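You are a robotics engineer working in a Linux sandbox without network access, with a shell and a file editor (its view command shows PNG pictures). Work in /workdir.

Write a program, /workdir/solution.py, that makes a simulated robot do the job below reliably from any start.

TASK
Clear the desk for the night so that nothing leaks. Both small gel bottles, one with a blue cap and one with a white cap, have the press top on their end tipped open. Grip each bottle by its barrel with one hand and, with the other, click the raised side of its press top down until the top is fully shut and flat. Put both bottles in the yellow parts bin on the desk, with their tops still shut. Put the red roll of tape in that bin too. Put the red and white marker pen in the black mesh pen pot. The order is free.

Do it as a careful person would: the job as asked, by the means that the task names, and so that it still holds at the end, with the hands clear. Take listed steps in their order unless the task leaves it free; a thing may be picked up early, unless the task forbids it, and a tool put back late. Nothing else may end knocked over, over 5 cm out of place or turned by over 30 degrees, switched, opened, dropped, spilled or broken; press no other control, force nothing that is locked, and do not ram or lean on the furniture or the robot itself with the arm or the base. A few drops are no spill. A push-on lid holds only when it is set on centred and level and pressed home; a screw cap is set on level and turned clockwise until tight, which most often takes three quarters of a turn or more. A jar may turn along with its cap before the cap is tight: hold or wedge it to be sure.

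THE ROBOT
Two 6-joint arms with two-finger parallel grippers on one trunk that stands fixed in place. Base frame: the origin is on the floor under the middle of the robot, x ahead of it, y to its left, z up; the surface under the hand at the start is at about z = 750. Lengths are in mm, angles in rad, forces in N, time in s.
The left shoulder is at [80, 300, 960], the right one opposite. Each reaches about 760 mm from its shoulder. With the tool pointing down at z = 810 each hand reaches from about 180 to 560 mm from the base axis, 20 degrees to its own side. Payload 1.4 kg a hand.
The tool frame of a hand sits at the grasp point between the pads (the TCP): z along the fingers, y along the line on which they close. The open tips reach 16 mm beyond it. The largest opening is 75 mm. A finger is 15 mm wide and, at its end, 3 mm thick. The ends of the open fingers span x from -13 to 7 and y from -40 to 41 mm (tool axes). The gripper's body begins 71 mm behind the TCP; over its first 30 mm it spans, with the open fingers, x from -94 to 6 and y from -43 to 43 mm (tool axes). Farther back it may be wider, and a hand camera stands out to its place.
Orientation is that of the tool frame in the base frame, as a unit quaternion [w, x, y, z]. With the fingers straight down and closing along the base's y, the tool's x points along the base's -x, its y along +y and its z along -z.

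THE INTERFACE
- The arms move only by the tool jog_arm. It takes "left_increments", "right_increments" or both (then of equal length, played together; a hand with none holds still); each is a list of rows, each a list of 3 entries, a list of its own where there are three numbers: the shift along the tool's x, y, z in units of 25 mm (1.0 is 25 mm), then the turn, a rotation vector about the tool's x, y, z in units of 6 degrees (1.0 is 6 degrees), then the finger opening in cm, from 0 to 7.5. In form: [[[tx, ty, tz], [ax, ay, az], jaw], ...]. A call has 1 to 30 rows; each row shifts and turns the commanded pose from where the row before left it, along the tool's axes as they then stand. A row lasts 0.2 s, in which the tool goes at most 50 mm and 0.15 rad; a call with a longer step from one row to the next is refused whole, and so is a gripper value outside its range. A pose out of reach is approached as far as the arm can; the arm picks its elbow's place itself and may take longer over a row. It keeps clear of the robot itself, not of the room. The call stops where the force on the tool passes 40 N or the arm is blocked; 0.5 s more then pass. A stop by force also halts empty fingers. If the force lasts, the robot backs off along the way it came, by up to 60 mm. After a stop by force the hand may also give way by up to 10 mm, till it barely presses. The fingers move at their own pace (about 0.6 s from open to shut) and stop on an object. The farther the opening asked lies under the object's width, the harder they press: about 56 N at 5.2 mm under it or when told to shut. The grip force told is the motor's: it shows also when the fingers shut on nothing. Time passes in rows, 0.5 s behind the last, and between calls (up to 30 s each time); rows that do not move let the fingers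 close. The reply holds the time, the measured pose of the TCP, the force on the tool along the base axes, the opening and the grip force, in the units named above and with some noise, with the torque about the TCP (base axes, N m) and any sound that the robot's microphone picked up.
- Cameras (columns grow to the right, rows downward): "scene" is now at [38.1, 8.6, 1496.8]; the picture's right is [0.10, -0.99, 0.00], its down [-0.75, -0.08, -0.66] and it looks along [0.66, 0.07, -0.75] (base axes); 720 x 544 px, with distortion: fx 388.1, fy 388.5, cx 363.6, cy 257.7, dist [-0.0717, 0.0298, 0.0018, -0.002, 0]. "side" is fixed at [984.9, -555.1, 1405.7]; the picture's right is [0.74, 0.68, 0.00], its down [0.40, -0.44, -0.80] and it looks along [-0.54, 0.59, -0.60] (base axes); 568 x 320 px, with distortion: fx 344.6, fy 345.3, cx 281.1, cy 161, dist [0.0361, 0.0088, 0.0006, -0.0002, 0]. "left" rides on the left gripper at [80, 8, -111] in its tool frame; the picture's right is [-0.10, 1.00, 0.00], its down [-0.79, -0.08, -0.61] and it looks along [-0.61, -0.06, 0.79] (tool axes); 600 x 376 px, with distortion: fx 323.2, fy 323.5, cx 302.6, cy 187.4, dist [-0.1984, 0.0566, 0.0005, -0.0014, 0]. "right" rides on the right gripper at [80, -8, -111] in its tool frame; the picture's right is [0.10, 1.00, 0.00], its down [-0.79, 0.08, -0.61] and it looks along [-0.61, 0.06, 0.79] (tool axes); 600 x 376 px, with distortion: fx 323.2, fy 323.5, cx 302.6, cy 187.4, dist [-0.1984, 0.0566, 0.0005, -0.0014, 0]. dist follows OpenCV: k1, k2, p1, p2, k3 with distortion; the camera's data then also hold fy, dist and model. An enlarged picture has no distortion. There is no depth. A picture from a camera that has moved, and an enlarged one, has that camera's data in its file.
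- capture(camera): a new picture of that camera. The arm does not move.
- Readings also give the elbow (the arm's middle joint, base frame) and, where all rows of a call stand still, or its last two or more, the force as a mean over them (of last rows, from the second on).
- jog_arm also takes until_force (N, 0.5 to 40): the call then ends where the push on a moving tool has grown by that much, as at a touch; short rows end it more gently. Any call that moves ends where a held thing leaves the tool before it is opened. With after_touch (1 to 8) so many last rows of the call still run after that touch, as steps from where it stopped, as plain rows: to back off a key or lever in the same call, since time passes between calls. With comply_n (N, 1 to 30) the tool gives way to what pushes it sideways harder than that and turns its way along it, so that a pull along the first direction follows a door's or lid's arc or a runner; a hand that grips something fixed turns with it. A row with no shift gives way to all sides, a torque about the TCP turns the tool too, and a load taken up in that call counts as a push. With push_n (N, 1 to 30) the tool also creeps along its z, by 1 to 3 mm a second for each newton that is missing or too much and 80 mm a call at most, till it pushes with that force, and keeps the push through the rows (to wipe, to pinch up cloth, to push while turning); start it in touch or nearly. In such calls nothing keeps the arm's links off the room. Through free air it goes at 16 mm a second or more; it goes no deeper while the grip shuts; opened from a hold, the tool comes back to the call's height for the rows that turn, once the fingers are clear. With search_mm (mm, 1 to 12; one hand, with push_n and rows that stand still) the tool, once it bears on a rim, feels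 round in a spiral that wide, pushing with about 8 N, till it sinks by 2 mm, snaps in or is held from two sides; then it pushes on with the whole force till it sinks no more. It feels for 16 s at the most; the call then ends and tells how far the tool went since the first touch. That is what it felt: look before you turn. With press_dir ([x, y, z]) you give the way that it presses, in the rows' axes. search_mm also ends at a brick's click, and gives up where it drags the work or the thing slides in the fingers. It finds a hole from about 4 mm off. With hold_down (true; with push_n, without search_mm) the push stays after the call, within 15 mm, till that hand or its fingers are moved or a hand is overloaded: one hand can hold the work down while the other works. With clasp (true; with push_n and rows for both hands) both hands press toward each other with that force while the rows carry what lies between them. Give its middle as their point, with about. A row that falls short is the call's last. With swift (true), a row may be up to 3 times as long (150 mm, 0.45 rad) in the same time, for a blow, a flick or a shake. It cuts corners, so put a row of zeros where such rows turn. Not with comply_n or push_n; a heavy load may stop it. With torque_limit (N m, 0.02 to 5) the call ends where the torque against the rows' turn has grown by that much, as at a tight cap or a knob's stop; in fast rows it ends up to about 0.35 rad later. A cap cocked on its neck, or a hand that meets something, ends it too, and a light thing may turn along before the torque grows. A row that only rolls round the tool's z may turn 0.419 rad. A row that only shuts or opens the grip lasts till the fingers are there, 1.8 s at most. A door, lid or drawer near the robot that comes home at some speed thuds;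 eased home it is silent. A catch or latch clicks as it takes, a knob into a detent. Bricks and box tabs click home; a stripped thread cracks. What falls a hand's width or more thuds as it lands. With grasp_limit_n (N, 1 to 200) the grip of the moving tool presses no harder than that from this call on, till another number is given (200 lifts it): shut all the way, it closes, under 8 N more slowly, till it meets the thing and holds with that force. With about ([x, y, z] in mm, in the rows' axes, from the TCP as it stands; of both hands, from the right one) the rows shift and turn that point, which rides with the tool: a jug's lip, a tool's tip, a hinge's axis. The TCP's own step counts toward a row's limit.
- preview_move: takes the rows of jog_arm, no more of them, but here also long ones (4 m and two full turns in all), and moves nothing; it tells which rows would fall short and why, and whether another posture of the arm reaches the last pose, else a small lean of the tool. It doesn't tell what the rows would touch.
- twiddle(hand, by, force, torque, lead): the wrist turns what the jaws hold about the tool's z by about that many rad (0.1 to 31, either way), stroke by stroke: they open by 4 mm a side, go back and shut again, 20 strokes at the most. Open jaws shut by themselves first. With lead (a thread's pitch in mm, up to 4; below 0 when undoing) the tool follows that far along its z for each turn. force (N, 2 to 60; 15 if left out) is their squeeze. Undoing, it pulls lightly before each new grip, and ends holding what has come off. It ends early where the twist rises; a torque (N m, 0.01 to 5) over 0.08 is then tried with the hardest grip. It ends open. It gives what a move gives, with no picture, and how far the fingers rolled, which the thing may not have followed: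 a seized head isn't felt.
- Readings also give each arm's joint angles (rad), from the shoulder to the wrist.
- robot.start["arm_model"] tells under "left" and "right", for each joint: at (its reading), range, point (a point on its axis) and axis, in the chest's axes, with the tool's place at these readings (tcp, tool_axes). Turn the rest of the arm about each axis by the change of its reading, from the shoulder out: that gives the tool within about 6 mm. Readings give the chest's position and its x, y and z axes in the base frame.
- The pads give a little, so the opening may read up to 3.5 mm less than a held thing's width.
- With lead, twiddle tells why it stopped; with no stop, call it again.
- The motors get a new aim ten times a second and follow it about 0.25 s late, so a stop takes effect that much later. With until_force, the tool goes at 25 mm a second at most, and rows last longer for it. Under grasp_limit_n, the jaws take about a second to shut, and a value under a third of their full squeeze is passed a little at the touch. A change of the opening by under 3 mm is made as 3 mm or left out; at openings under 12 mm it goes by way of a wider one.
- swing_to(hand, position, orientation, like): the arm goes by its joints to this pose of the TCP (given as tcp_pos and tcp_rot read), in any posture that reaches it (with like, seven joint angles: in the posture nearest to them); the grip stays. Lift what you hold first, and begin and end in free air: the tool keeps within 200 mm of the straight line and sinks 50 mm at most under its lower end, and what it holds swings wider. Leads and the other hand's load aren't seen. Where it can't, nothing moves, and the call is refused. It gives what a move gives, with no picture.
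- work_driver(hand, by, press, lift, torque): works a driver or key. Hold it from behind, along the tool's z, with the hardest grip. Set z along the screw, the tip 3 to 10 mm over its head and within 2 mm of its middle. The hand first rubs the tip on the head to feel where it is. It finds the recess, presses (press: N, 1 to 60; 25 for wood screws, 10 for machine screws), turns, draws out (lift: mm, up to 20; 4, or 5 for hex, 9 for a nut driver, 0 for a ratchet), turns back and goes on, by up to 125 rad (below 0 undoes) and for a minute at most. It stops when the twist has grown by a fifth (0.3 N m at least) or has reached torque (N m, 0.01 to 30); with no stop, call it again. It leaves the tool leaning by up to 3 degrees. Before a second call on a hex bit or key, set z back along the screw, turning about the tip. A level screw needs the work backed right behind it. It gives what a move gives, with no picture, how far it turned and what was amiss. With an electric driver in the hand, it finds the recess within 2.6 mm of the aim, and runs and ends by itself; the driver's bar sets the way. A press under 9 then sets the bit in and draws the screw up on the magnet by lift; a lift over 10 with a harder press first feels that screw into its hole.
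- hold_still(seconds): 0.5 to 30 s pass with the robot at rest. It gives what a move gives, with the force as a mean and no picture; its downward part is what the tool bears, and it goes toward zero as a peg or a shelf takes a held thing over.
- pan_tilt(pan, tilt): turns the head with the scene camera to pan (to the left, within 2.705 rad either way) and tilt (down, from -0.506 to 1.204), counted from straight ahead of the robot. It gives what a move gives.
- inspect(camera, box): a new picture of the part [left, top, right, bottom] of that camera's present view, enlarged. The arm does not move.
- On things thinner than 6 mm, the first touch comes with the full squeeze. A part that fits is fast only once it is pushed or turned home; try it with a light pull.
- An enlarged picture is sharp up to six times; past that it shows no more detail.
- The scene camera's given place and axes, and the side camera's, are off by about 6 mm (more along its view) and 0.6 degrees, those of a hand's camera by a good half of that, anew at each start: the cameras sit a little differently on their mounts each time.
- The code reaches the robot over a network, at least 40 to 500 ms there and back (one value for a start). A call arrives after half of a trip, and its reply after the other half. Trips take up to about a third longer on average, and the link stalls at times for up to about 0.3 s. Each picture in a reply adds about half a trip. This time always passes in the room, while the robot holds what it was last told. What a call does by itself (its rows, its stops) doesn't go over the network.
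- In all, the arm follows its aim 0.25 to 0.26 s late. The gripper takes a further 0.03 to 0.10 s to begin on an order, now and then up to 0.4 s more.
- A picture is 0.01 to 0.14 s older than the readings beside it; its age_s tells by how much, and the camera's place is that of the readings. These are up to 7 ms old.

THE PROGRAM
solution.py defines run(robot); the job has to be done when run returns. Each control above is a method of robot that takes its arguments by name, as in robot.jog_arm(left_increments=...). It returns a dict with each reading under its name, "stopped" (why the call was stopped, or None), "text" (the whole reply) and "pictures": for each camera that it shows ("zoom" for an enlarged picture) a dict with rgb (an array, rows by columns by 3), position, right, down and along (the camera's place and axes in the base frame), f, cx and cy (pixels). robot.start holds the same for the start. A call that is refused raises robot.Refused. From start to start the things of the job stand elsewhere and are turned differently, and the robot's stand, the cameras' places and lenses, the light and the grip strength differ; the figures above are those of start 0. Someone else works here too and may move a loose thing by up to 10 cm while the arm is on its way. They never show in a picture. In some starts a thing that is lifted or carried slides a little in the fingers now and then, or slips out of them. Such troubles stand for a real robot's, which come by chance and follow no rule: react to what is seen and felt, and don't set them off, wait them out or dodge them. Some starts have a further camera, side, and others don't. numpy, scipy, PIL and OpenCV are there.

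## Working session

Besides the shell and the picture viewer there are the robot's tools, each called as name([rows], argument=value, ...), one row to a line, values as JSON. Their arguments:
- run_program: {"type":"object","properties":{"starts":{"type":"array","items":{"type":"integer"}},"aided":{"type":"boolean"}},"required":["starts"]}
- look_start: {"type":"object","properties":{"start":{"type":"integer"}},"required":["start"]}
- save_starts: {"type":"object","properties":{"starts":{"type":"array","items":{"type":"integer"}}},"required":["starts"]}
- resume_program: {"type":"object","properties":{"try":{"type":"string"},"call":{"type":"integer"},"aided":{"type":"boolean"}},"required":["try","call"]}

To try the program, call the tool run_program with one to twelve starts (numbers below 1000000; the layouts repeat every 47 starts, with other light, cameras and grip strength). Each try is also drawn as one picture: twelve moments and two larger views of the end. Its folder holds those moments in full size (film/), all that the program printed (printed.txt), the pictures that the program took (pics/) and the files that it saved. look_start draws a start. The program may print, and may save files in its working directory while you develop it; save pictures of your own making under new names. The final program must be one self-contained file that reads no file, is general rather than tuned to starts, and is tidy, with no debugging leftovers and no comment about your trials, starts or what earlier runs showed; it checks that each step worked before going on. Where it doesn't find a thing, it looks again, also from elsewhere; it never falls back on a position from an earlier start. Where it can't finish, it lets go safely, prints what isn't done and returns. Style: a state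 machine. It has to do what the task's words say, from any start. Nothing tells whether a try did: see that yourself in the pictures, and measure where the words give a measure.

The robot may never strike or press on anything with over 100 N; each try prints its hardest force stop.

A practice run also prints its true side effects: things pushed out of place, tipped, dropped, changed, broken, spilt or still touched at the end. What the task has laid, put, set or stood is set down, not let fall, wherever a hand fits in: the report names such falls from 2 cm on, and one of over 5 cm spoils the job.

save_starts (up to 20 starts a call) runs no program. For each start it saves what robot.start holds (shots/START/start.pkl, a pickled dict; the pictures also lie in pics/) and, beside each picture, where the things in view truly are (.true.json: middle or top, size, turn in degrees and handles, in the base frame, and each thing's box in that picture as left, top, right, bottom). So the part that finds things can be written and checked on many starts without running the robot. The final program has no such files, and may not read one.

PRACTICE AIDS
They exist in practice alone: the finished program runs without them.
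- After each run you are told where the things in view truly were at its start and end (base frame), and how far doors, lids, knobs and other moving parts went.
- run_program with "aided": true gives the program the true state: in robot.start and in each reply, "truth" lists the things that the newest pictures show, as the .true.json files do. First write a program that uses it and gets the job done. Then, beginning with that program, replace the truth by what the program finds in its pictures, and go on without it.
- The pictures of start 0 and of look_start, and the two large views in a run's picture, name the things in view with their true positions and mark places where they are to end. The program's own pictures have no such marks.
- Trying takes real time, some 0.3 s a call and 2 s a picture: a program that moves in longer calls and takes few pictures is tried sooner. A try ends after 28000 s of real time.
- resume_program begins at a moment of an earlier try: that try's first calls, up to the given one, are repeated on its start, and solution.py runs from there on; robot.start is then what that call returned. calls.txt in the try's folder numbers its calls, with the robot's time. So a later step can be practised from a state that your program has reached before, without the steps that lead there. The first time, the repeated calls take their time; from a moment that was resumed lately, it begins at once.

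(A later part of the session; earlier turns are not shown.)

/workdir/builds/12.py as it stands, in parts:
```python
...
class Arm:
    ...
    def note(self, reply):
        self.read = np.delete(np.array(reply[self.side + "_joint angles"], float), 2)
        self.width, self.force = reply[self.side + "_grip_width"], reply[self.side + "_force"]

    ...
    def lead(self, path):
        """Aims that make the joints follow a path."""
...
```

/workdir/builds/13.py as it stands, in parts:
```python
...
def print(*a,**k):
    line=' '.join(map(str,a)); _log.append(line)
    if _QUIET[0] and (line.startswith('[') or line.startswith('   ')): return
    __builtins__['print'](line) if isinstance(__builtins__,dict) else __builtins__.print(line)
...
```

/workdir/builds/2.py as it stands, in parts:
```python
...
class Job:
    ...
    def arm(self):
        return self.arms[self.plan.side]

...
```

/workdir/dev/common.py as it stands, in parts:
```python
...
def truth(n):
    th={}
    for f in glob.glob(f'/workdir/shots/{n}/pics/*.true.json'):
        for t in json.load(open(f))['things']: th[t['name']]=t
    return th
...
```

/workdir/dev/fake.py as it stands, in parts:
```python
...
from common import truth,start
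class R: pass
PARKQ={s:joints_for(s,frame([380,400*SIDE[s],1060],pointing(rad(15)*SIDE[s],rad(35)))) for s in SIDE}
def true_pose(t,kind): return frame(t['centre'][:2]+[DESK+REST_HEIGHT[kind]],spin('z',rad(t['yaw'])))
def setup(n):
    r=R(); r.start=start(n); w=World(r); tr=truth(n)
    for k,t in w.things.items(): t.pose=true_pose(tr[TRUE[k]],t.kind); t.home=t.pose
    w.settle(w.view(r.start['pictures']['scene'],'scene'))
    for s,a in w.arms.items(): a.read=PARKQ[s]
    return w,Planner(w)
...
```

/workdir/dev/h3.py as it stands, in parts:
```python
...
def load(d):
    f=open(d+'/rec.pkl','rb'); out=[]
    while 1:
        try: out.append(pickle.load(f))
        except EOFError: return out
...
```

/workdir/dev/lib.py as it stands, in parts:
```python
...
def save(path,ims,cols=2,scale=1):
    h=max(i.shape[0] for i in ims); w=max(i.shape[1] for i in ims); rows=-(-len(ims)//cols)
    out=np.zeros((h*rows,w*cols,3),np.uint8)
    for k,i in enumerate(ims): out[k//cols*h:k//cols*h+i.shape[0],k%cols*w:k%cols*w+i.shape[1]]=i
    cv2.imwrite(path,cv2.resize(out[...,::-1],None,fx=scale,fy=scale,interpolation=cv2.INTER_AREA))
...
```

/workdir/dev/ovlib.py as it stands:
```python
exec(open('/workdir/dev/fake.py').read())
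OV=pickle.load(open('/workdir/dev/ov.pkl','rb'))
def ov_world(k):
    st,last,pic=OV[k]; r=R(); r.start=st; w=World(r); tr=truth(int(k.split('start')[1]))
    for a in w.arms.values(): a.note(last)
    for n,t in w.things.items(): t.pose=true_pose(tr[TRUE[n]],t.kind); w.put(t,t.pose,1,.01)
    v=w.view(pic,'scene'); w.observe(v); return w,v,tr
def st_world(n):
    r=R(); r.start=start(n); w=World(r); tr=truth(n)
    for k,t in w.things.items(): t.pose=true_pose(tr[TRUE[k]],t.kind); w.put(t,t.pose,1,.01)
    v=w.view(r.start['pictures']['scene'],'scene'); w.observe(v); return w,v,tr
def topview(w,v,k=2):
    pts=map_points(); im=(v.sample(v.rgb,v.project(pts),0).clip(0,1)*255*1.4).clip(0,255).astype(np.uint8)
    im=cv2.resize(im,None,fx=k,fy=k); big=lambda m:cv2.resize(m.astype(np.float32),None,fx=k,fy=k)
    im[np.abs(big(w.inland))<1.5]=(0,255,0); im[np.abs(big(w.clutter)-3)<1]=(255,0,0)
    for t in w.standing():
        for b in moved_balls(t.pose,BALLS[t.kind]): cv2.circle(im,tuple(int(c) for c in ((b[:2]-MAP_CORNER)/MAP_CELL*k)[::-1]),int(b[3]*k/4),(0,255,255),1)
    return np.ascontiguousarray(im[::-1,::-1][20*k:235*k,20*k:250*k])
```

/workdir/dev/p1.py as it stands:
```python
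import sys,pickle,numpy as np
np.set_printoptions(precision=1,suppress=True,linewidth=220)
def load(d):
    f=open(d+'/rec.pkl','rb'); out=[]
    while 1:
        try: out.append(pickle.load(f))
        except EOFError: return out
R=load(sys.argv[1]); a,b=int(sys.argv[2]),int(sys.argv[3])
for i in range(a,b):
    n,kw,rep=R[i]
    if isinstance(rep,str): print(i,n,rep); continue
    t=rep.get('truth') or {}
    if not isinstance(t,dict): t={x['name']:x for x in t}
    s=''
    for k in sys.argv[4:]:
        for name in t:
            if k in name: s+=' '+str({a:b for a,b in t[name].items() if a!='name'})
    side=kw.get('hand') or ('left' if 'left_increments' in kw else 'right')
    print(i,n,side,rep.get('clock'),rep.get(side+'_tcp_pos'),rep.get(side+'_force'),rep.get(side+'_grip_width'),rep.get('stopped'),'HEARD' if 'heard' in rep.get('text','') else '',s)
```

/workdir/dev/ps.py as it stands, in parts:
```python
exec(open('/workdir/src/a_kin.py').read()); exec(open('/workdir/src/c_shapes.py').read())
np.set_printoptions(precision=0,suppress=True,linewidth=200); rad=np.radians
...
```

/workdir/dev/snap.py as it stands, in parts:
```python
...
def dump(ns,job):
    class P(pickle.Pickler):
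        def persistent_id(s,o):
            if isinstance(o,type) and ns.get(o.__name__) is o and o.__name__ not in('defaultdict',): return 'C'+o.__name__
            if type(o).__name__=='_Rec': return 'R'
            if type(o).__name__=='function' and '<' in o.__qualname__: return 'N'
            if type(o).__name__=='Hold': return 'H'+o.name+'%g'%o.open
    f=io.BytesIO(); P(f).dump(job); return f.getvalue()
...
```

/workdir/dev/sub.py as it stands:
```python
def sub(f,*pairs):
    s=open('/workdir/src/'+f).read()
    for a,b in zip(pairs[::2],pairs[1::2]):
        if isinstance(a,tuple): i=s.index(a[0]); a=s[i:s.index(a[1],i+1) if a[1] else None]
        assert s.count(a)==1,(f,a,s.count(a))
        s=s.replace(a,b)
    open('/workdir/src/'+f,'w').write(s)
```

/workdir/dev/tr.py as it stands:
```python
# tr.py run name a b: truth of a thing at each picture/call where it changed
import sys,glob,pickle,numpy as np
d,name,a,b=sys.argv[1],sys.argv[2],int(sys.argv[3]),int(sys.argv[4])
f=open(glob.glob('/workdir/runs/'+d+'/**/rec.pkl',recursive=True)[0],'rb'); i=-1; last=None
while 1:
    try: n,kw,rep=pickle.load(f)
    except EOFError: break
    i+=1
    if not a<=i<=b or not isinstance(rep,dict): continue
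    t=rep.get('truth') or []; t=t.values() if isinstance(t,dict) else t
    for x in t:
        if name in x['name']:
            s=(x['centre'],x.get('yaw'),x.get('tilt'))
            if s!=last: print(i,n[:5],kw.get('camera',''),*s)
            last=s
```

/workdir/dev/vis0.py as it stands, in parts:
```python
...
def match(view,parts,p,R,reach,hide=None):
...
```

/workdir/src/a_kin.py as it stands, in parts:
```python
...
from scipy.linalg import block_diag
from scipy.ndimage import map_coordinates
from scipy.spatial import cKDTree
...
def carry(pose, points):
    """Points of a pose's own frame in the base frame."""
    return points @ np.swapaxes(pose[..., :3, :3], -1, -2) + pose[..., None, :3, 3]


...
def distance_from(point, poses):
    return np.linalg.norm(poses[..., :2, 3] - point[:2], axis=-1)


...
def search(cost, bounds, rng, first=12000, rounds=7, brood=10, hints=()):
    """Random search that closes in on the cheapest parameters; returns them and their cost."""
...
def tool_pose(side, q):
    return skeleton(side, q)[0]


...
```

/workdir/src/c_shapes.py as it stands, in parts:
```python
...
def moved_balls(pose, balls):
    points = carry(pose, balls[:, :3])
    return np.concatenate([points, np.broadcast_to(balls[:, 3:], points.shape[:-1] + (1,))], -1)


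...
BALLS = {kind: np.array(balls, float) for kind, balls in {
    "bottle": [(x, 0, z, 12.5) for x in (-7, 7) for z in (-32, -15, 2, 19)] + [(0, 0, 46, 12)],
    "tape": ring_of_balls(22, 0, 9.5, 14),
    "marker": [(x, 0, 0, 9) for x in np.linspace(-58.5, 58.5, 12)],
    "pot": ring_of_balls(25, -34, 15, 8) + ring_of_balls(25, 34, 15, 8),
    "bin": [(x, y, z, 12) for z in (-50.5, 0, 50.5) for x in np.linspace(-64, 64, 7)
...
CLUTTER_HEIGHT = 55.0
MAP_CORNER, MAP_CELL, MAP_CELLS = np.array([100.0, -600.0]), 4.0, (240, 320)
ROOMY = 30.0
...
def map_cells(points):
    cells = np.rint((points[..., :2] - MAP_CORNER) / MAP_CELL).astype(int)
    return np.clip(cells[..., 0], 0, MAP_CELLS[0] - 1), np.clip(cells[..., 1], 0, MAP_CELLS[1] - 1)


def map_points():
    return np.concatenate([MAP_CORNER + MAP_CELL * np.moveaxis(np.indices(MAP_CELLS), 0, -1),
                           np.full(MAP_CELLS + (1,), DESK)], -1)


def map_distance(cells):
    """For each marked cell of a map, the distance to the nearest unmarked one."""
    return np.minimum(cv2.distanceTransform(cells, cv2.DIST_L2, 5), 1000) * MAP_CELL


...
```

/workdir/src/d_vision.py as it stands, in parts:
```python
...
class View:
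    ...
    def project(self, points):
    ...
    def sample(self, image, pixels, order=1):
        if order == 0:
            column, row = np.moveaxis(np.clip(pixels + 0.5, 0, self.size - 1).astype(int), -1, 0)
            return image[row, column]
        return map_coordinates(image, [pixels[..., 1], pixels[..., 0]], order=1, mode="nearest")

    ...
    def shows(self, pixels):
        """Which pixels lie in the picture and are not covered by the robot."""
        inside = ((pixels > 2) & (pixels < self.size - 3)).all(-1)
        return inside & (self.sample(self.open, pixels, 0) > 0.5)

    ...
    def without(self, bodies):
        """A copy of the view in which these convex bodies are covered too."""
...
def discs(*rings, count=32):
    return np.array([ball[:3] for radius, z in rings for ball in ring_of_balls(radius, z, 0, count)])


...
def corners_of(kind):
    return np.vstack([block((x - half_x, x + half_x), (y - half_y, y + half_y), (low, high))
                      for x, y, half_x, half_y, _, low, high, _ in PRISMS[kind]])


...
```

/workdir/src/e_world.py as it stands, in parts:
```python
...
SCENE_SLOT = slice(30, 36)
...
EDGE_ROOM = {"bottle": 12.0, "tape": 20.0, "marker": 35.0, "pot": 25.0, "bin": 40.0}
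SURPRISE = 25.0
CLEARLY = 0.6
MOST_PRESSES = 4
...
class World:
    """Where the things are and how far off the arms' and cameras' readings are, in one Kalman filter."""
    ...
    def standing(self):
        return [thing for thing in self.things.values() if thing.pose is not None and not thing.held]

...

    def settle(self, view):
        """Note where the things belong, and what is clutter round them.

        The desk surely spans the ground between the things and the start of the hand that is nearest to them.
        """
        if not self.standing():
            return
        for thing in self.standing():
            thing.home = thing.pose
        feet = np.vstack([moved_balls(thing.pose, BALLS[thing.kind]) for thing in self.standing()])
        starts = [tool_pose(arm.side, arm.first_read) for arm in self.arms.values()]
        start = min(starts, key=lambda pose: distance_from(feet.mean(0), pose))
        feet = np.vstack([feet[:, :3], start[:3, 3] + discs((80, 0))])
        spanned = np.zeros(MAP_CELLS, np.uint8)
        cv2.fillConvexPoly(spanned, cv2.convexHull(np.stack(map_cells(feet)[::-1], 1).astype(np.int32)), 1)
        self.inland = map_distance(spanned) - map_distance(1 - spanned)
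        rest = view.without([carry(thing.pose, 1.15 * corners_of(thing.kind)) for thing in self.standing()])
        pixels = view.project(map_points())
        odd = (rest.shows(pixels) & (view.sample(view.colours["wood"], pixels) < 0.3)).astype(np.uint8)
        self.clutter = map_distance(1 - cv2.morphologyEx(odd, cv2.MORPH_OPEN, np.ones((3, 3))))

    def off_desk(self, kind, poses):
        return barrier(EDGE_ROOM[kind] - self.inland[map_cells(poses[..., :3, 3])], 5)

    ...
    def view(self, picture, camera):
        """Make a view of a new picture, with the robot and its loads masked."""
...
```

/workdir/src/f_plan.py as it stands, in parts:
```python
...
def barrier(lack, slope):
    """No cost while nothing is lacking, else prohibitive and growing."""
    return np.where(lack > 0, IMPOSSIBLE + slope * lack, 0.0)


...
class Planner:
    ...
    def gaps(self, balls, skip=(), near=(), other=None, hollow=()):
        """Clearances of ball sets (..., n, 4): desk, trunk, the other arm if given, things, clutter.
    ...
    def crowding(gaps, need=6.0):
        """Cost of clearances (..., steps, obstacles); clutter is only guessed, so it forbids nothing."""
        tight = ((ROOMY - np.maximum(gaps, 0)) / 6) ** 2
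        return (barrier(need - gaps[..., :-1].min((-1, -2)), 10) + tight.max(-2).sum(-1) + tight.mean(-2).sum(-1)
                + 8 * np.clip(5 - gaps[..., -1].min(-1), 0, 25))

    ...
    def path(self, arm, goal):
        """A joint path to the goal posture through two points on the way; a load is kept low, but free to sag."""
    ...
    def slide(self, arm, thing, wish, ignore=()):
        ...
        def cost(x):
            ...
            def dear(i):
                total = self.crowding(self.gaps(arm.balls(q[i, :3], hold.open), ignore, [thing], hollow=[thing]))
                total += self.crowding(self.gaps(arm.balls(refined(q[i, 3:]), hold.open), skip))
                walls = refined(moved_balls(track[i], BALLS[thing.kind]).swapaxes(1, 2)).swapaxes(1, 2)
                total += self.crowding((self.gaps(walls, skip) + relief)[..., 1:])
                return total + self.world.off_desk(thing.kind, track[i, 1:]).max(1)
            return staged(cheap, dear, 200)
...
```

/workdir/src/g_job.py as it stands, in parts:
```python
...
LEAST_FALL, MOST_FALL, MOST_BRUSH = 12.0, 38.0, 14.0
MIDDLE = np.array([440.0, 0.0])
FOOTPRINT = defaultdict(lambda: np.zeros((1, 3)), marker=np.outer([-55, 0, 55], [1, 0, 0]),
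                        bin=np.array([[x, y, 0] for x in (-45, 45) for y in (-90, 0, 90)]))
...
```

```bash
cd /workdir; export OMP_NUM_THREADS=1; cp -r src dev/src_v10; tail -8 src/c_shapes.py; tail -22 src/d_vision.py; python3 - <<'E'
exec(open('/workdir/dev/sub.py').read())
s=open('/workdir/src/e_world.py').read()
a=s.index('    def settle(self, view):'); b=s.index('    def off_desk(')
s=s[:a]+'''    def settle(self, view):
        """Note where the things belong, how far the desk reaches round them, and what is clutter on it.

        The desk surely spans the ground between the things; toward the robot it goes on as far as its edge.
        """
        if not self.standing():
            return
        for thing in self.standing():
            thing.home = thing.pose
        rest = view.without([carry(thing.pose, 1.15 * corners_of(thing.kind)) for thing in self.standing()])
        feet = np.vstack([moved_balls(thing.pose, BALLS[thing.kind])[:, :3] for thing in self.standing()])
        normals, offsets = desk_edges(rest, feet)
        if len(offsets):
            starts = [tool_pose(arm.side, arm.first_read) for arm in self.arms.values()]
            start = min(starts, key=lambda pose: distance_from(feet.mean(0), pose))
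            feet = np.vstack([feet, 0.7 * feet, start[:3, 3] + discs((80, 0))])
        spanned = np.zeros(MAP_CELLS, np.uint8)
        cv2.fillConvexPoly(spanned, cv2.convexHull(np.stack(map_cells(feet)[::-1], 1).astype(np.int32)), 1)
        from_edge = (map_points()[..., :2] @ normals.T - offsets).min(-1, initial=np.inf)
        self.inland = np.minimum(map_distance(spanned) - map_distance(1 - spanned), from_edge)
        self.clutter = map_distance(1 - clutter_cells(rest))

'''+s[b:]
open('/workdir/src/e_world.py','w').write(s)
open('/workdir/src/d_vision.py','a').write('''

def desk_edges(view, feet):
    """Inward normals and offsets of the straight lines before all feet along which the desk's warm colour begins."""
    points = map_points()
    pixels = view.project(points)
    red, _, blue = (view.sample(channel, pixels) for channel in view.channels)
    slopes = np.stack(np.gradient(cv2.GaussianBlur(np.log(red / blue), (0, 0), 1.0)), -1)
    shown = cv2.erode(view.shows(pixels).astype(np.uint8), np.ones((5, 5))) > 0
    shown &= np.linalg.norm(points[..., :2] - MIDDLE, axis=-1) < 420
    lines = []
    for angle in np.radians(np.arange(-80, 81)):
        normal = np.array([np.cos(angle), np.sin(angle)])
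        strips = np.maximum(np.rint(points[shown, :2] @ normal / MAP_CELL), 0).astype(int)
        steps = np.bincount(strips, np.clip(slopes[shown] @ normal / 0.03, -1, 1)) / np.bincount(strips).clip(100)
        offsets = MAP_CELL * np.flatnonzero(steps > 0.6)
        lines += [[*normal, offset] for offset in offsets if 0 < offset < (feet[:, :2] @ normal).min()]
    lines = np.reshape(lines, (-1, 3))
    return lines[:, :2], lines[:, 2]


def clutter_cells(view):
    """The cells of the map that show something other than wood, or a thin, dark lead."""
    pixels = view.project(map_points())
    light = view.sample(view.channels[0], pixels)
    dark = light < 0.62 * median_filter(light, 9)
    odd = view.shows(pixels) & (dark | (view.sample(view.colours["wood"], pixels) < 0.3))
    _, patches, sizes, _ = cv2.connectedComponentsWithStats(odd.astype(np.uint8))
    return (odd & (sizes[patches, cv2.CC_STAT_AREA] > 12)).astype(np.uint8)
''')
sub('a_kin.py',"import map_coordinates","import map_coordinates, median_filter")
sub('g_job.py',"MIDDLE = np.array([440.0, 0.0])\n","")
sub('c_shapes.py',"MAP_CORNER, MAP_CELL,","MIDDLE = np.array([440.0, 0.0])\nMAP_CORNER, MAP_CELL,")
sub('f_plan.py',"""                total += self.crowding((self.gaps(walls, skip) + relief)[..., 1:])
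""","""                passing = (self.gaps(walls, skip) + relief)[..., 1:]
                total += self.crowding(passing) + barrier(-self.brush - passing[..., -1].min(1), 10)
""")
E
cat > dev/edge3.py <<'E'
exec(open('/workdir/dev/ovlib.py').read())
CACHE='/workdir/dev/ovw.pkl'
if not os.path.exists(CACHE):
    out={}
    for k in OV:
        w,v,tr=ov_world(k); out[k]=(w.errors.copy(),{n:t.pose for n,t in w.things.items()})
    pickle.dump(out,open(CACHE,'wb'))
C=pickle.load(open(CACHE,'rb')); P=map_points()[...,:2]; acc=np.zeros((200,350)); res=[]; ims={}
for k in OV:
    st,last,pic=OV[k]; r=R(); r.start=st; w=World(r); tr=truth(int(k.split('start')[1]))
    for a in w.arms.values(): a.note(last)
    w.errors[:]=C[k][0]
    for n,t in w.things.items(): t.pose=C[k][1][n]
    v=w.view(pic,'scene'); t0=time.time(); w.settle(v); dt=time.time()-t0
    t=tr['battery rack']; a=rad(t['yaw']+90); nrm=np.array([np.cos(a),np.sin(a)]); al=np.array([-nrm[1],nrm[0]]); e=nrm@t['centre'][:2]-320
    d=P@nrm-e; s=P@al-al@t['centre'][:2]
    res.append(int(d[w.inland>=12].min()))
    m=(w.clutter<=0)&(d>0)&(d<790)&(s>-1000)&(s<390); one=np.zeros_like(acc); one[(d[m]/4).astype(int),((s[m]+1000)/4).astype(int)]=1; acc+=cv2.dilate(one,np.ones((2,2)))
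    ims[k]=topview(w,v)
print('nearest allowed bottle centre to the true edge',sorted(res),dt)
im=cv2.applyColorMap((255*(acc/len(OV))**.4).astype(np.uint8),cv2.COLORMAP_INFERNO)[::-1,::-1,::-1]
save('view/m.png',[ims[k] for k in ['036_start24','036_start19','036_start21','036_start18','036_start43']]+[cv2.resize(im,None,fx=1.31,fy=1.31)],3)
E
time python3 dev/edge3.py
```

```text
    reach = max(math.hypot(abs(p[0]) + p[2], abs(p[1]) + p[3], max(-p[5], p[6])) for p in prisms)
    offset = balls[:, :3] - pose[:3, 3]
    near = np.flatnonzero(np.einsum("ij,ij->i", offset, offset) < (reach + ROOMY + balls[:, 3]) ** 2)
    local = offset[near] @ pose[:3, :3]
    distance = np.full(len(balls), ROOMY)
    distance[near] = np.min([prism_distance(local, p) for p in prisms], 0) - balls[near, 3]
    return distance

            spots, across = carry(pose, spots), 0.8 * step * normals @ view.pose[:3, :2].T
            tried = shifts[ahead]
            for some in (slice(0, None, 5), slice(None)):
                score = outline_score(view, spots[some] + tried[:, None], across[some], colours[some])
                tried = tried[np.argsort(-score)[:80]]
            if score.max() > best[0]:
                best = (score.max(), shifted(pose, tried[0]))
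        if best[1] is not None:
            found.append(best)
    return sorted(found, key=lambda item: -item[0])


def label_votes(view, poses, in_sight):
    """How well the two labels show where each pose of a bottle would put them."""
    votes = np.zeros(len(poses))
    for colour, (points, normals) in LABELS.items():
        points = carry(poses, points)
        facing = (normals @ np.swapaxes(poses[:, :3, :3], 1, 2) * unit(view.pose[:3, 3] - points)).sum(-1)
        pixels = view.project(points)
        seen = in_sight(points.reshape(-1, 3), pixels.reshape(-1, 2)).reshape(facing.shape)
        votes += (np.maximum(facing, 0) * seen * (2 * view.sample(view.colours[colour], pixels) - 1)).mean(1)
    return votes * ramp(view.scale(poses[0, :3, 3]), 0.3, 1.2)
nearest allowed bottle centre to the true edge [7, 11, 11, 11, 12, 12, 12, 12, 12, 13, 13, 13, 14, 14, 14, 14, 15, 15, 15, 17, 27, 27, 39, 39, 39, 53, 53, 55, 55, 70, 70, 70, 70, 79, 81, 81, 81, 95] 0.5012903213500977
real	1m9.165s
user	1m4.903s
sys	0m4.351s
```

View /workdir/view/m.png

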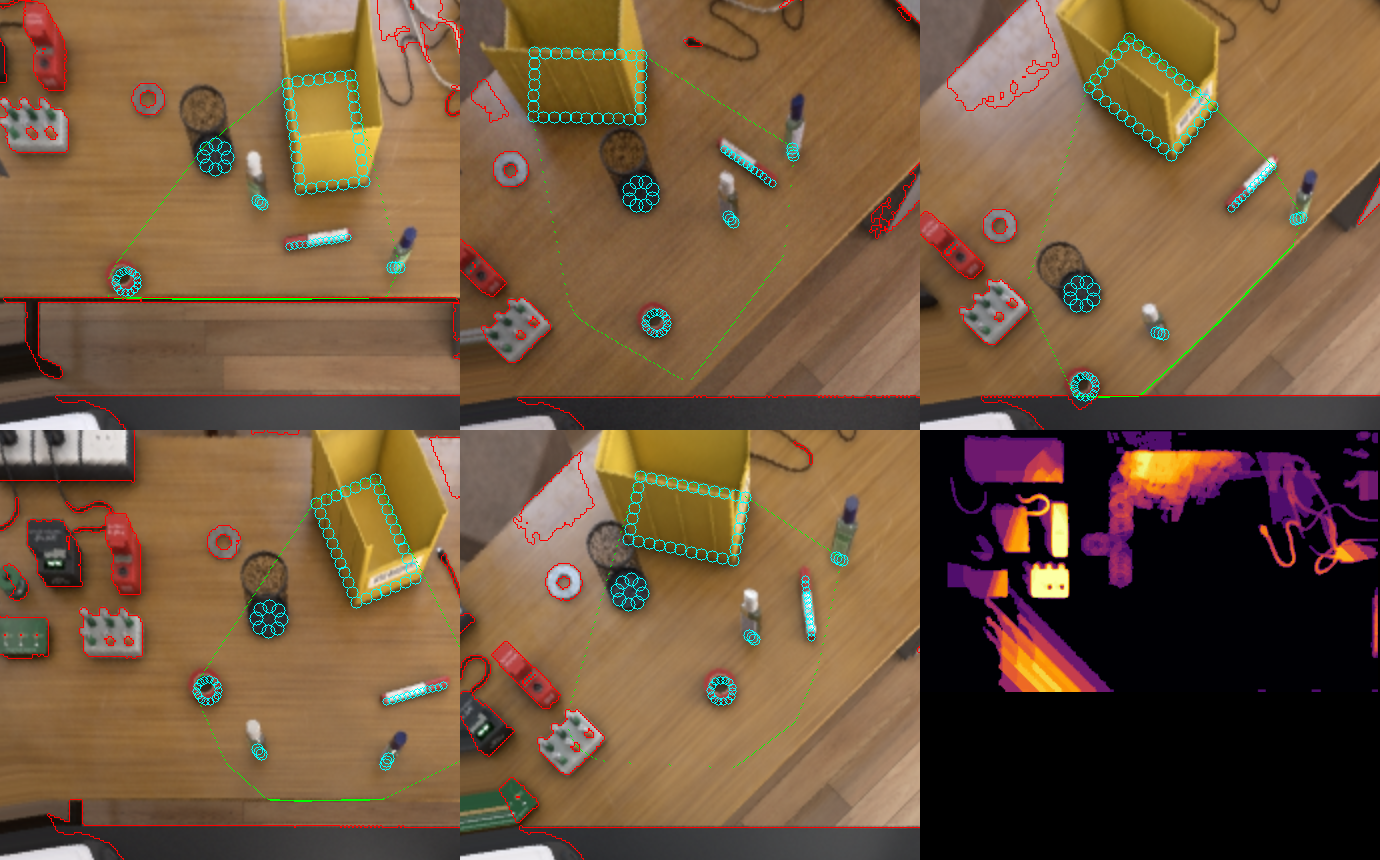

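```bash
cd /workdir; export OMP_NUM_THREADS=1; python3 - <<'E'
exec(open('/workdir/dev/sub.py').read())
sub('d_vision.py',"light < 0.62 *","light < 0.76 *")
sub('e_world.py',"map_distance(1 - spanned), from_edge)","map_distance(1 - spanned), from_edge - BRINK)","SURPRISE = 25.0\n","BRINK = 25.0\nSURPRISE = 25.0\n")
E
python3 dev/edge3.py; cat dev/dry.py
```

```text
nearest allowed bottle centre to the true edge [35, 37, 37, 37, 37, 37, 37, 37, 37, 39, 39, 39, 39, 39, 39, 39, 41, 41, 41, 41, 42, 42, 42, 45, 51, 53, 53, 55, 55, 70, 70, 70, 70, 79, 81, 81, 81, 95] 0.4565451145172119
# strategy dry run: plans are taken as done. V=1: trace the planner's calls
exec(open('/workdir/dev/fake.py').read())
if os.environ.get('V'):
    for name in ('move','slide','station'):
        def wr(f,name=name):
            def g(s,arm,thing,*a,**k):
                t=time.time(); p=f(s,arm,thing,*a,**k); ign=k.get('ignore',a[1] if name=='slide' and len(a)>1 else ())
                print('     %s %s %s %s ign %s: %.0f  %.1fs'%(name,arm.side,thing.name,type(a[1]).__name__ if name=='move' else '',[x.name[:2] for x in ign],p.cost,time.time()-t),flush=True); return p
            return g
        setattr(Planner,name,wr(getattr(Planner,name)))
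for n in map(int,sys.argv[1:]):
    w,P=setup(n); S=Strategy(w,P); t0=time.time(); log=[]; dead=0; states=[]
    while S.left_to_do() and len(log)<25:
        states.append({k:(t.pose,t.inside and t.inside.name,t.shut,t.handled,list(t.stops)) for k,t in w.things.items()})
        p=S.next_plan()
        if not p:
            log.append('DEAD'); dead+=1; S.loosen()
            if dead>2: break
            continue
        t=p.thing; tag=t.name[:2]+p.arm.side[0].upper()
        if isinstance(p,Station): t.shut=True; log.append('%s!%.0f'%(tag,p.cost))
        elif isinstance(p,Slide): t.handled+=1; log.append('%s~%.0f(%.0f)'%(tag,p.cost,displacement(t.home,p.track[-1])[0])); w.put(t,p.track[-1],1,.1); t.stops.append(t.pose)
        else: t.handled+=1; w.set_down(t,p.rest,p.spot.container); log.append('%s%s%.0f'%(tag,('>' if t.inside else '.')+'a'*(p.hold is ACROSS)+'c'*(p.hold is BY_CAP),p.cost))
        if os.environ.get('V'): print(log[-1],t.pose[:2,3],flush=True)
    import pickle; pickle.dump((log,states),open('/workdir/dev/states/%d.pkl'%n,'wb'))
    print(n,' '.join(log),S.left_to_do() or '','%.0fs'%(time.time()-t0),flush=True)
```

View /workdir/view/m.png

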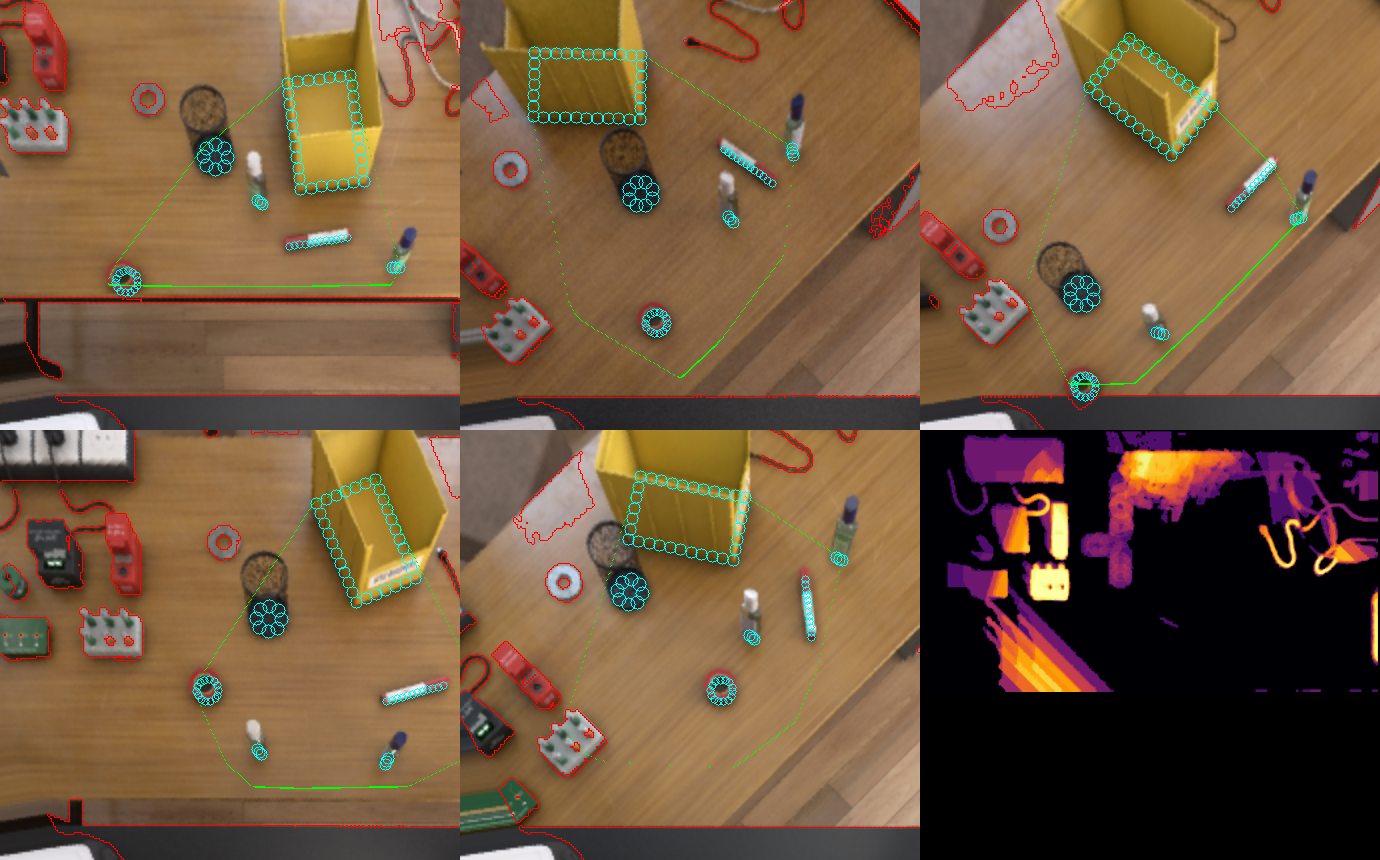

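```bash
cd /workdir; export OMP_NUM_THREADS=1; sed -i 's/light < 0.76 \*/light < 0.72 */' src/d_vision.py
python3 - <<'E'
s=open('/workdir/dev/fake.py').read()
s=s.replace("""    w.settle(w.view(r.start['pictures']['scene'],'scene'))
""","""    ks=[k for k in _OV if int(k.split('start')[1])==n]
    if ks:
        st,last,pic=_OV[ks[-1]]
        for a in w.arms.values(): a.note(last)
        w.errors[SCENE_SLOT]=_OVW[ks[-1]][0][SCENE_SLOT]; w.settle(w.view(pic,'scene'))
    else: w.settle(w.view(r.start['pictures']['scene'],'scene'))
""").replace("class R: pass","class R: pass\n_OV=pickle.load(open('/workdir/dev/ov.pkl','rb')); _OVW=pickle.load(open('/workdir/dev/ovw.pkl','rb'))")
open('/workdir/dev/fake.py','w').write(s)
E
nohup python3 dev/dry.py 19 24 0 34 43 6 13 17 21 23 15 9 33 41 44 45 18 16 37 20 22 > /tmp/d1.txt 2>&1 &
for s in 18 16 35 21; do echo == $s; python3 dev/tr.py 036_start$s "pen pot" 0 999 | cut -c1-60 | head -12; done; echo == 43;  python3 dev/tr.py 036_start43 "pen pot" 0 999 | cut -c1-60 | head -5;  python3 dev/tr.py 036_start43 "parts bin" 330 999 | cut -c1-60 | awk 'NR%2==0' | head -40
```

```text
== 18
0 start  [602.0, 62.0, 799.0] 87.0 0
384 jog_a  [608.0, 102.0, 799.0] 89.0 0
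== 16
0 start  [516.0, 16.0, 799.0] 46.0 0
300 jog_a  [538.0, 12.0, 799.0] 46.0 0
== 35
0 start  [513.0, 42.0, 799.0] 149.0 0
287 jog_a  [517.0, 65.0, 799.0] 151.0 0
== 21
0 start  [392.0, 276.0, 799.0] -159.0 0
420 jog_a  [384.0, 291.0, 799.0] -160.0 0
== 43
0 start  [656.0, 260.0, 799.0] 37.0 0
27 jog_a  [603.0, 289.0, 799.0] 37.0 0
28 swing  [588.0, 296.0, 799.0] 37.0 0
350 jog_a  [668.0, 157.0, 812.0] -41.0 0
375 jog_a  [777.0, 114.0, 812.0] -40.0 0
378 swing  [780.0, 111.0, 812.0] -38.0 0
381 swing  [780.0, 112.0, 812.0] -38.0 0
404 jog_a  [782.0, 110.0, 812.0] -38.0 0
426 jog_a  [780.0, 99.0, 812.0] -44.0 0
428 jog_a  [784.0, 105.0, 813.0] -38.0 0
430 swing  [782.0, 105.0, 813.0] -38.0 0
453 jog_a  [781.0, 96.0, 812.0] -44.0 0
458 swing  [776.0, 119.0, 812.0] -37.0 0
481 jog_a  [779.0, 111.0, 812.0] -39.0 0
505 jog_a  [781.0, 113.0, 812.0] -38.0 0
507 swing  [779.0, 113.0, 812.0] -38.0 0
527 jog_a  [781.0, 101.0, 812.0] -44.0 0
530 swing  [783.0, 108.0, 812.0] -39.0 0
552 jog_a  [784.0, 104.0, 813.0] -41.0 0
554 swing  [780.0, 119.0, 812.0] -32.0 0
558 jog_a  [780.0, 119.0, 812.0] -32.0 0
```

```bash
cd /workdir; export OMP_NUM_THREADS=1; for x in "18 381 386" "16 297 302" "35 284 289" "21 417 422"; do set -- $x; echo == $1; python3 dev/p1.py runs/036_start$1 $2 $3 2>&1 | cut -c1-100; python3 dev/tr.py 036_start$1 "marker pen" $2 $3 | cut -c1-60 | tail -4;  done; grep -h "^\[\(37[0-9]\|38[0-9]\|39[0-9]\)" runs/036_start18/log.txt | cut -c1-170
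```

```text
== 18
381 jog_arm right 675.1 [441.4, -177.9, 770.7] [1.8, 0.3, 1.8] 16.0 None  
382 swing_to right 676.1 [440.2, -177.9, 782.9] [-0.7, -0.5, -3.7] 16.0 None  
383 swing_to right 677.0 [442.0, -177.4, 798.4] [1.9, 2.3, -2.5] 16.0 None  
384 jog_arm right 682.5 [593.8, 56.8, 978.5] [-6.3, -4.7, 1.3] 16.0 None  
385 swing_to right 683.5 [594.6, 56.2, 979.5] [1.2, 0.4, 0.0] 16.0 None  
382 swing  [451.0, -230.0, 770.0] -75.0 1
383 swing  [452.0, -229.0, 786.0] -75.0 0
384 jog_a  [599.0, 60.0, 922.0] -79.0 89
385 swing  [598.0, 62.0, 922.0] -75.0 90
== 16
297 jog_arm left 523.3 [322.2, 3.0, 767.6] [-0.8, 0.9, 0.4] 15.8 None  
298 swing_to left 524.3 [322.8, 3.3, 782.5] [-0.8, -0.3, -4.0] 15.8 None  
299 swing_to left 525.3 [322.0, 1.5, 797.3] [1.8, -2.6, -3.6] 15.8 None  
300 jog_arm left 531.5 [509.1, 17.5, 960.5] [-4.8, 2.4, 0.1] 15.8 None  
301 swing_to left 532.5 [510.8, 18.4, 968.7] [-0.1, -1.0, -2.3] 15.8 None  
299 swing  [361.0, 7.0, 789.0] 9.0 1
300 jog_a  [509.0, 12.0, 922.0] 169.0 83
301 swing  [511.0, 12.0, 930.0] 174.0 83
302 captu left [511.0, 12.0, 930.0] 174.0 84
== 35
284 jog_arm right 408.1 [489.8, -139.9, 768.0] [-4.1, -2.3, 0.0] 19.5 None  
285 swing_to right 408.9 [490.7, -140.0, 781.5] [2.8, 1.7, -2.9] 19.5 None  
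286 swing_to right 409.7 [491.2, -137.7, 798.0] [0.0, -0.6, -2.4] 19.5 None  
287 jog_arm right 415.0 [499.6, 35.7, 981.0] [-2.9, -2.9, -1.0] 19.5 None  
288 swing_to right 415.8 [501.5, 36.0, 980.4] [-2.5, -2.4, 0.9] 19.5 None  
285 swing  [516.0, -185.0, 771.0] 121.0 0
286 swing  [518.0, -184.0, 788.0] 121.0 0
287 jog_a  [508.0, 38.0, 925.0] 99.0 88
288 swing  [510.0, 39.0, 924.0] 104.0 89
== 21
417 jog_arm right 878.8 [563.8, -21.2, 777.7] [1.0, 2.8, 0.9] 19.7 None  
418 swing_to right 880.0 [561.8, -23.1, 786.4] [-3.2, -3.1, -0.2] 19.7 None  
419 swing_to right 881.2 [564.9, -18.6, 808.5] [-1.2, -0.9, 0.0] 19.7 None  
420 jog_arm right 887.3 [376.4, 278.1, 998.4] [0.9, -0.2, 1.2] 19.7 None  
421 swing_to right 888.5 [377.6, 277.3, 997.5] [0.6, 1.0, 0.7] 19.7 None  
418 swing  [602.0, -66.0, 766.0] 137.0 1
419 swing  [606.0, -63.0, 789.0] 137.0 0
420 jog_a  [393.0, 275.0, 925.0] 118.0 87
421 swing  [392.0, 275.0, 924.0] 117.0 87
[372-372 t659 cpu2] choose Move right shaft marker cost 25 at [ 450.3 -229.6] -> InPot [605.6  66.3 823.5]
[372-375 t667 cpu0] approach bl:-8,-1 wh:-4,-1 ta:-3,-1 ma:-2,-1/-0 po:-1,-1 bi:-3,0/-1 w41.8
[375-383 t677 cpu0] grip bl:-8,-1 wh:-4,-1 ta:-3,-1 po:-1,-1 bi:-3,0/-1 w16.0
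[383-387 t684 cpu1] transport bl:-8,-1 wh:-4,-1 ta:-3,-1 po:-7,-41 bi:-3,0/-1 w16.0
[387-392 t691 cpu3] review bl:-6,-1 wh:-5,-1 ta:-3,-1 po:-2,-1 bi:-4,0/-1 w16.0
[392-392 t691 cpu1] choose Move right shaft marker cost 4 at [ 450.4 -229.6] -> InPot [607.  101.8 823.4]
[392-396 t703 cpu1] transport bl:-7,-1 wh:-5,-1 ta:-3,-1 po:-2,-1 bi:-4,0/-1 w16.0
[396-412 t720 cpu0] set_down bl:-7,-1 wh:-5,-1 ta:-3,-1 ma:-1,0,z5 po:-2,-1 bi:-4,0/-1 w35.9
```

```bash
cd /workdir; export OMP_NUM_THREADS=1; cat > dev/bumps.py <<'E'
# bumps.py RUNPREFIX..: true movements of things that the current plan is not about
import sys,glob,pickle,re,numpy as np
N={'hand gel bottle':'blue','nearly empty gel bottle':'white','insulating tape':'tape','marker pen':'marker','pen pot':'pot','parts bin':'bin'}
for d in [d for a in sys.argv[1:] for d in sorted(glob.glob('/workdir/runs/'+a+'*'))]:
    if not glob.glob(d+'/rec.pkl'): continue
    st={}; plan=('','')
    for l in open(d+'/log.txt'):
        m=re.match(r'\[(\d+)-(\d+) t\d+ cpu\d+\] (\w+) (.*)',l)
        if not m: continue
        a,b,s,r=m.groups()
        if s=='choose' and r: k=r.split(); plan=(k[0],k[3])
        for i in range(int(a)+1,int(b)+1): st.setdefault(i,(s,plan))
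    f=open(d+'/rec.pkl','rb'); i=-1; last={}; out=[]
    while 1:
        try: n,kw,rep=pickle.load(f)
        except EOFError: break
        i+=1
        if not isinstance(rep,dict): continue
        t=rep.get('truth') or []; t=t.values() if isinstance(t,dict) else t; seen=set()
        for x in t:
            k=N.get(x['name'],x['name'])
            if re.search('top|cap$|rechargeable',k): continue
            c=np.array(x['centre']); s,(kind,name)=st.get(i,('?',('','')))
            if k in last:
                dv=c-last[k][0]; gap=i-last[k][1]
                own=k==name and s in('grip','transport','set_down','slide','press','recover','review','let_go') or (name=='bin' and s in('grip','slide') and k in('blue','white','tape'))
                if np.linalg.norm(dv)>3.5 and not own and not (gap>1 and k in N.values() and any(st.get(j,('',('','')))[1][1] in (k,'bin') for j in range(last[k][1],i))): out.append('%d %s(%s) %s%s%s'%(i,s[:5],name,k,dv.astype(int).tolist(),' gap%d'%gap if gap>1 else ''))
            last[k]=(c,i)
    print(d.split('/')[-1],'; '.join(out[:10]))
E
python3 dev/bumps.py 034 036; cat /tmp/d1.txt
```

```text
034_start13 
034_start15 
034_start17 
034_start22 27 appro(tape) tape[7, -38, 1]; 28 appro(tape) tape[10, -28, -1]
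034_start5 
034_start6 370 set_d(blue) white[1, 8, -5]; 371 set_d(blue) white[5, 8, -10]; 372 set_d(blue) white[3, 2, -15]
036_start14 
036_start16 300 trans(marker) pot[22, -4, 0]
036_start18 384 trans(marker) pot[6, 40, 0]
036_start19 39 slide(bin) large steel washer[-55, 15, 0]
036_start20 
036_start21 420 trans(marker) pot[-8, 15, 0]
036_start23 248 recov(blue) marker[4, -3, 0]; 249 recov(blue) marker[-4, -9, -1]
036_start24 
036_start35 287 trans(marker) pot[4, 23, 0]
036_start43 27 appro(pot) pot[-53, 29, 0]; 28 appro(pot) pot[-15, 7, 0]
036_start44 
036_start45 
```

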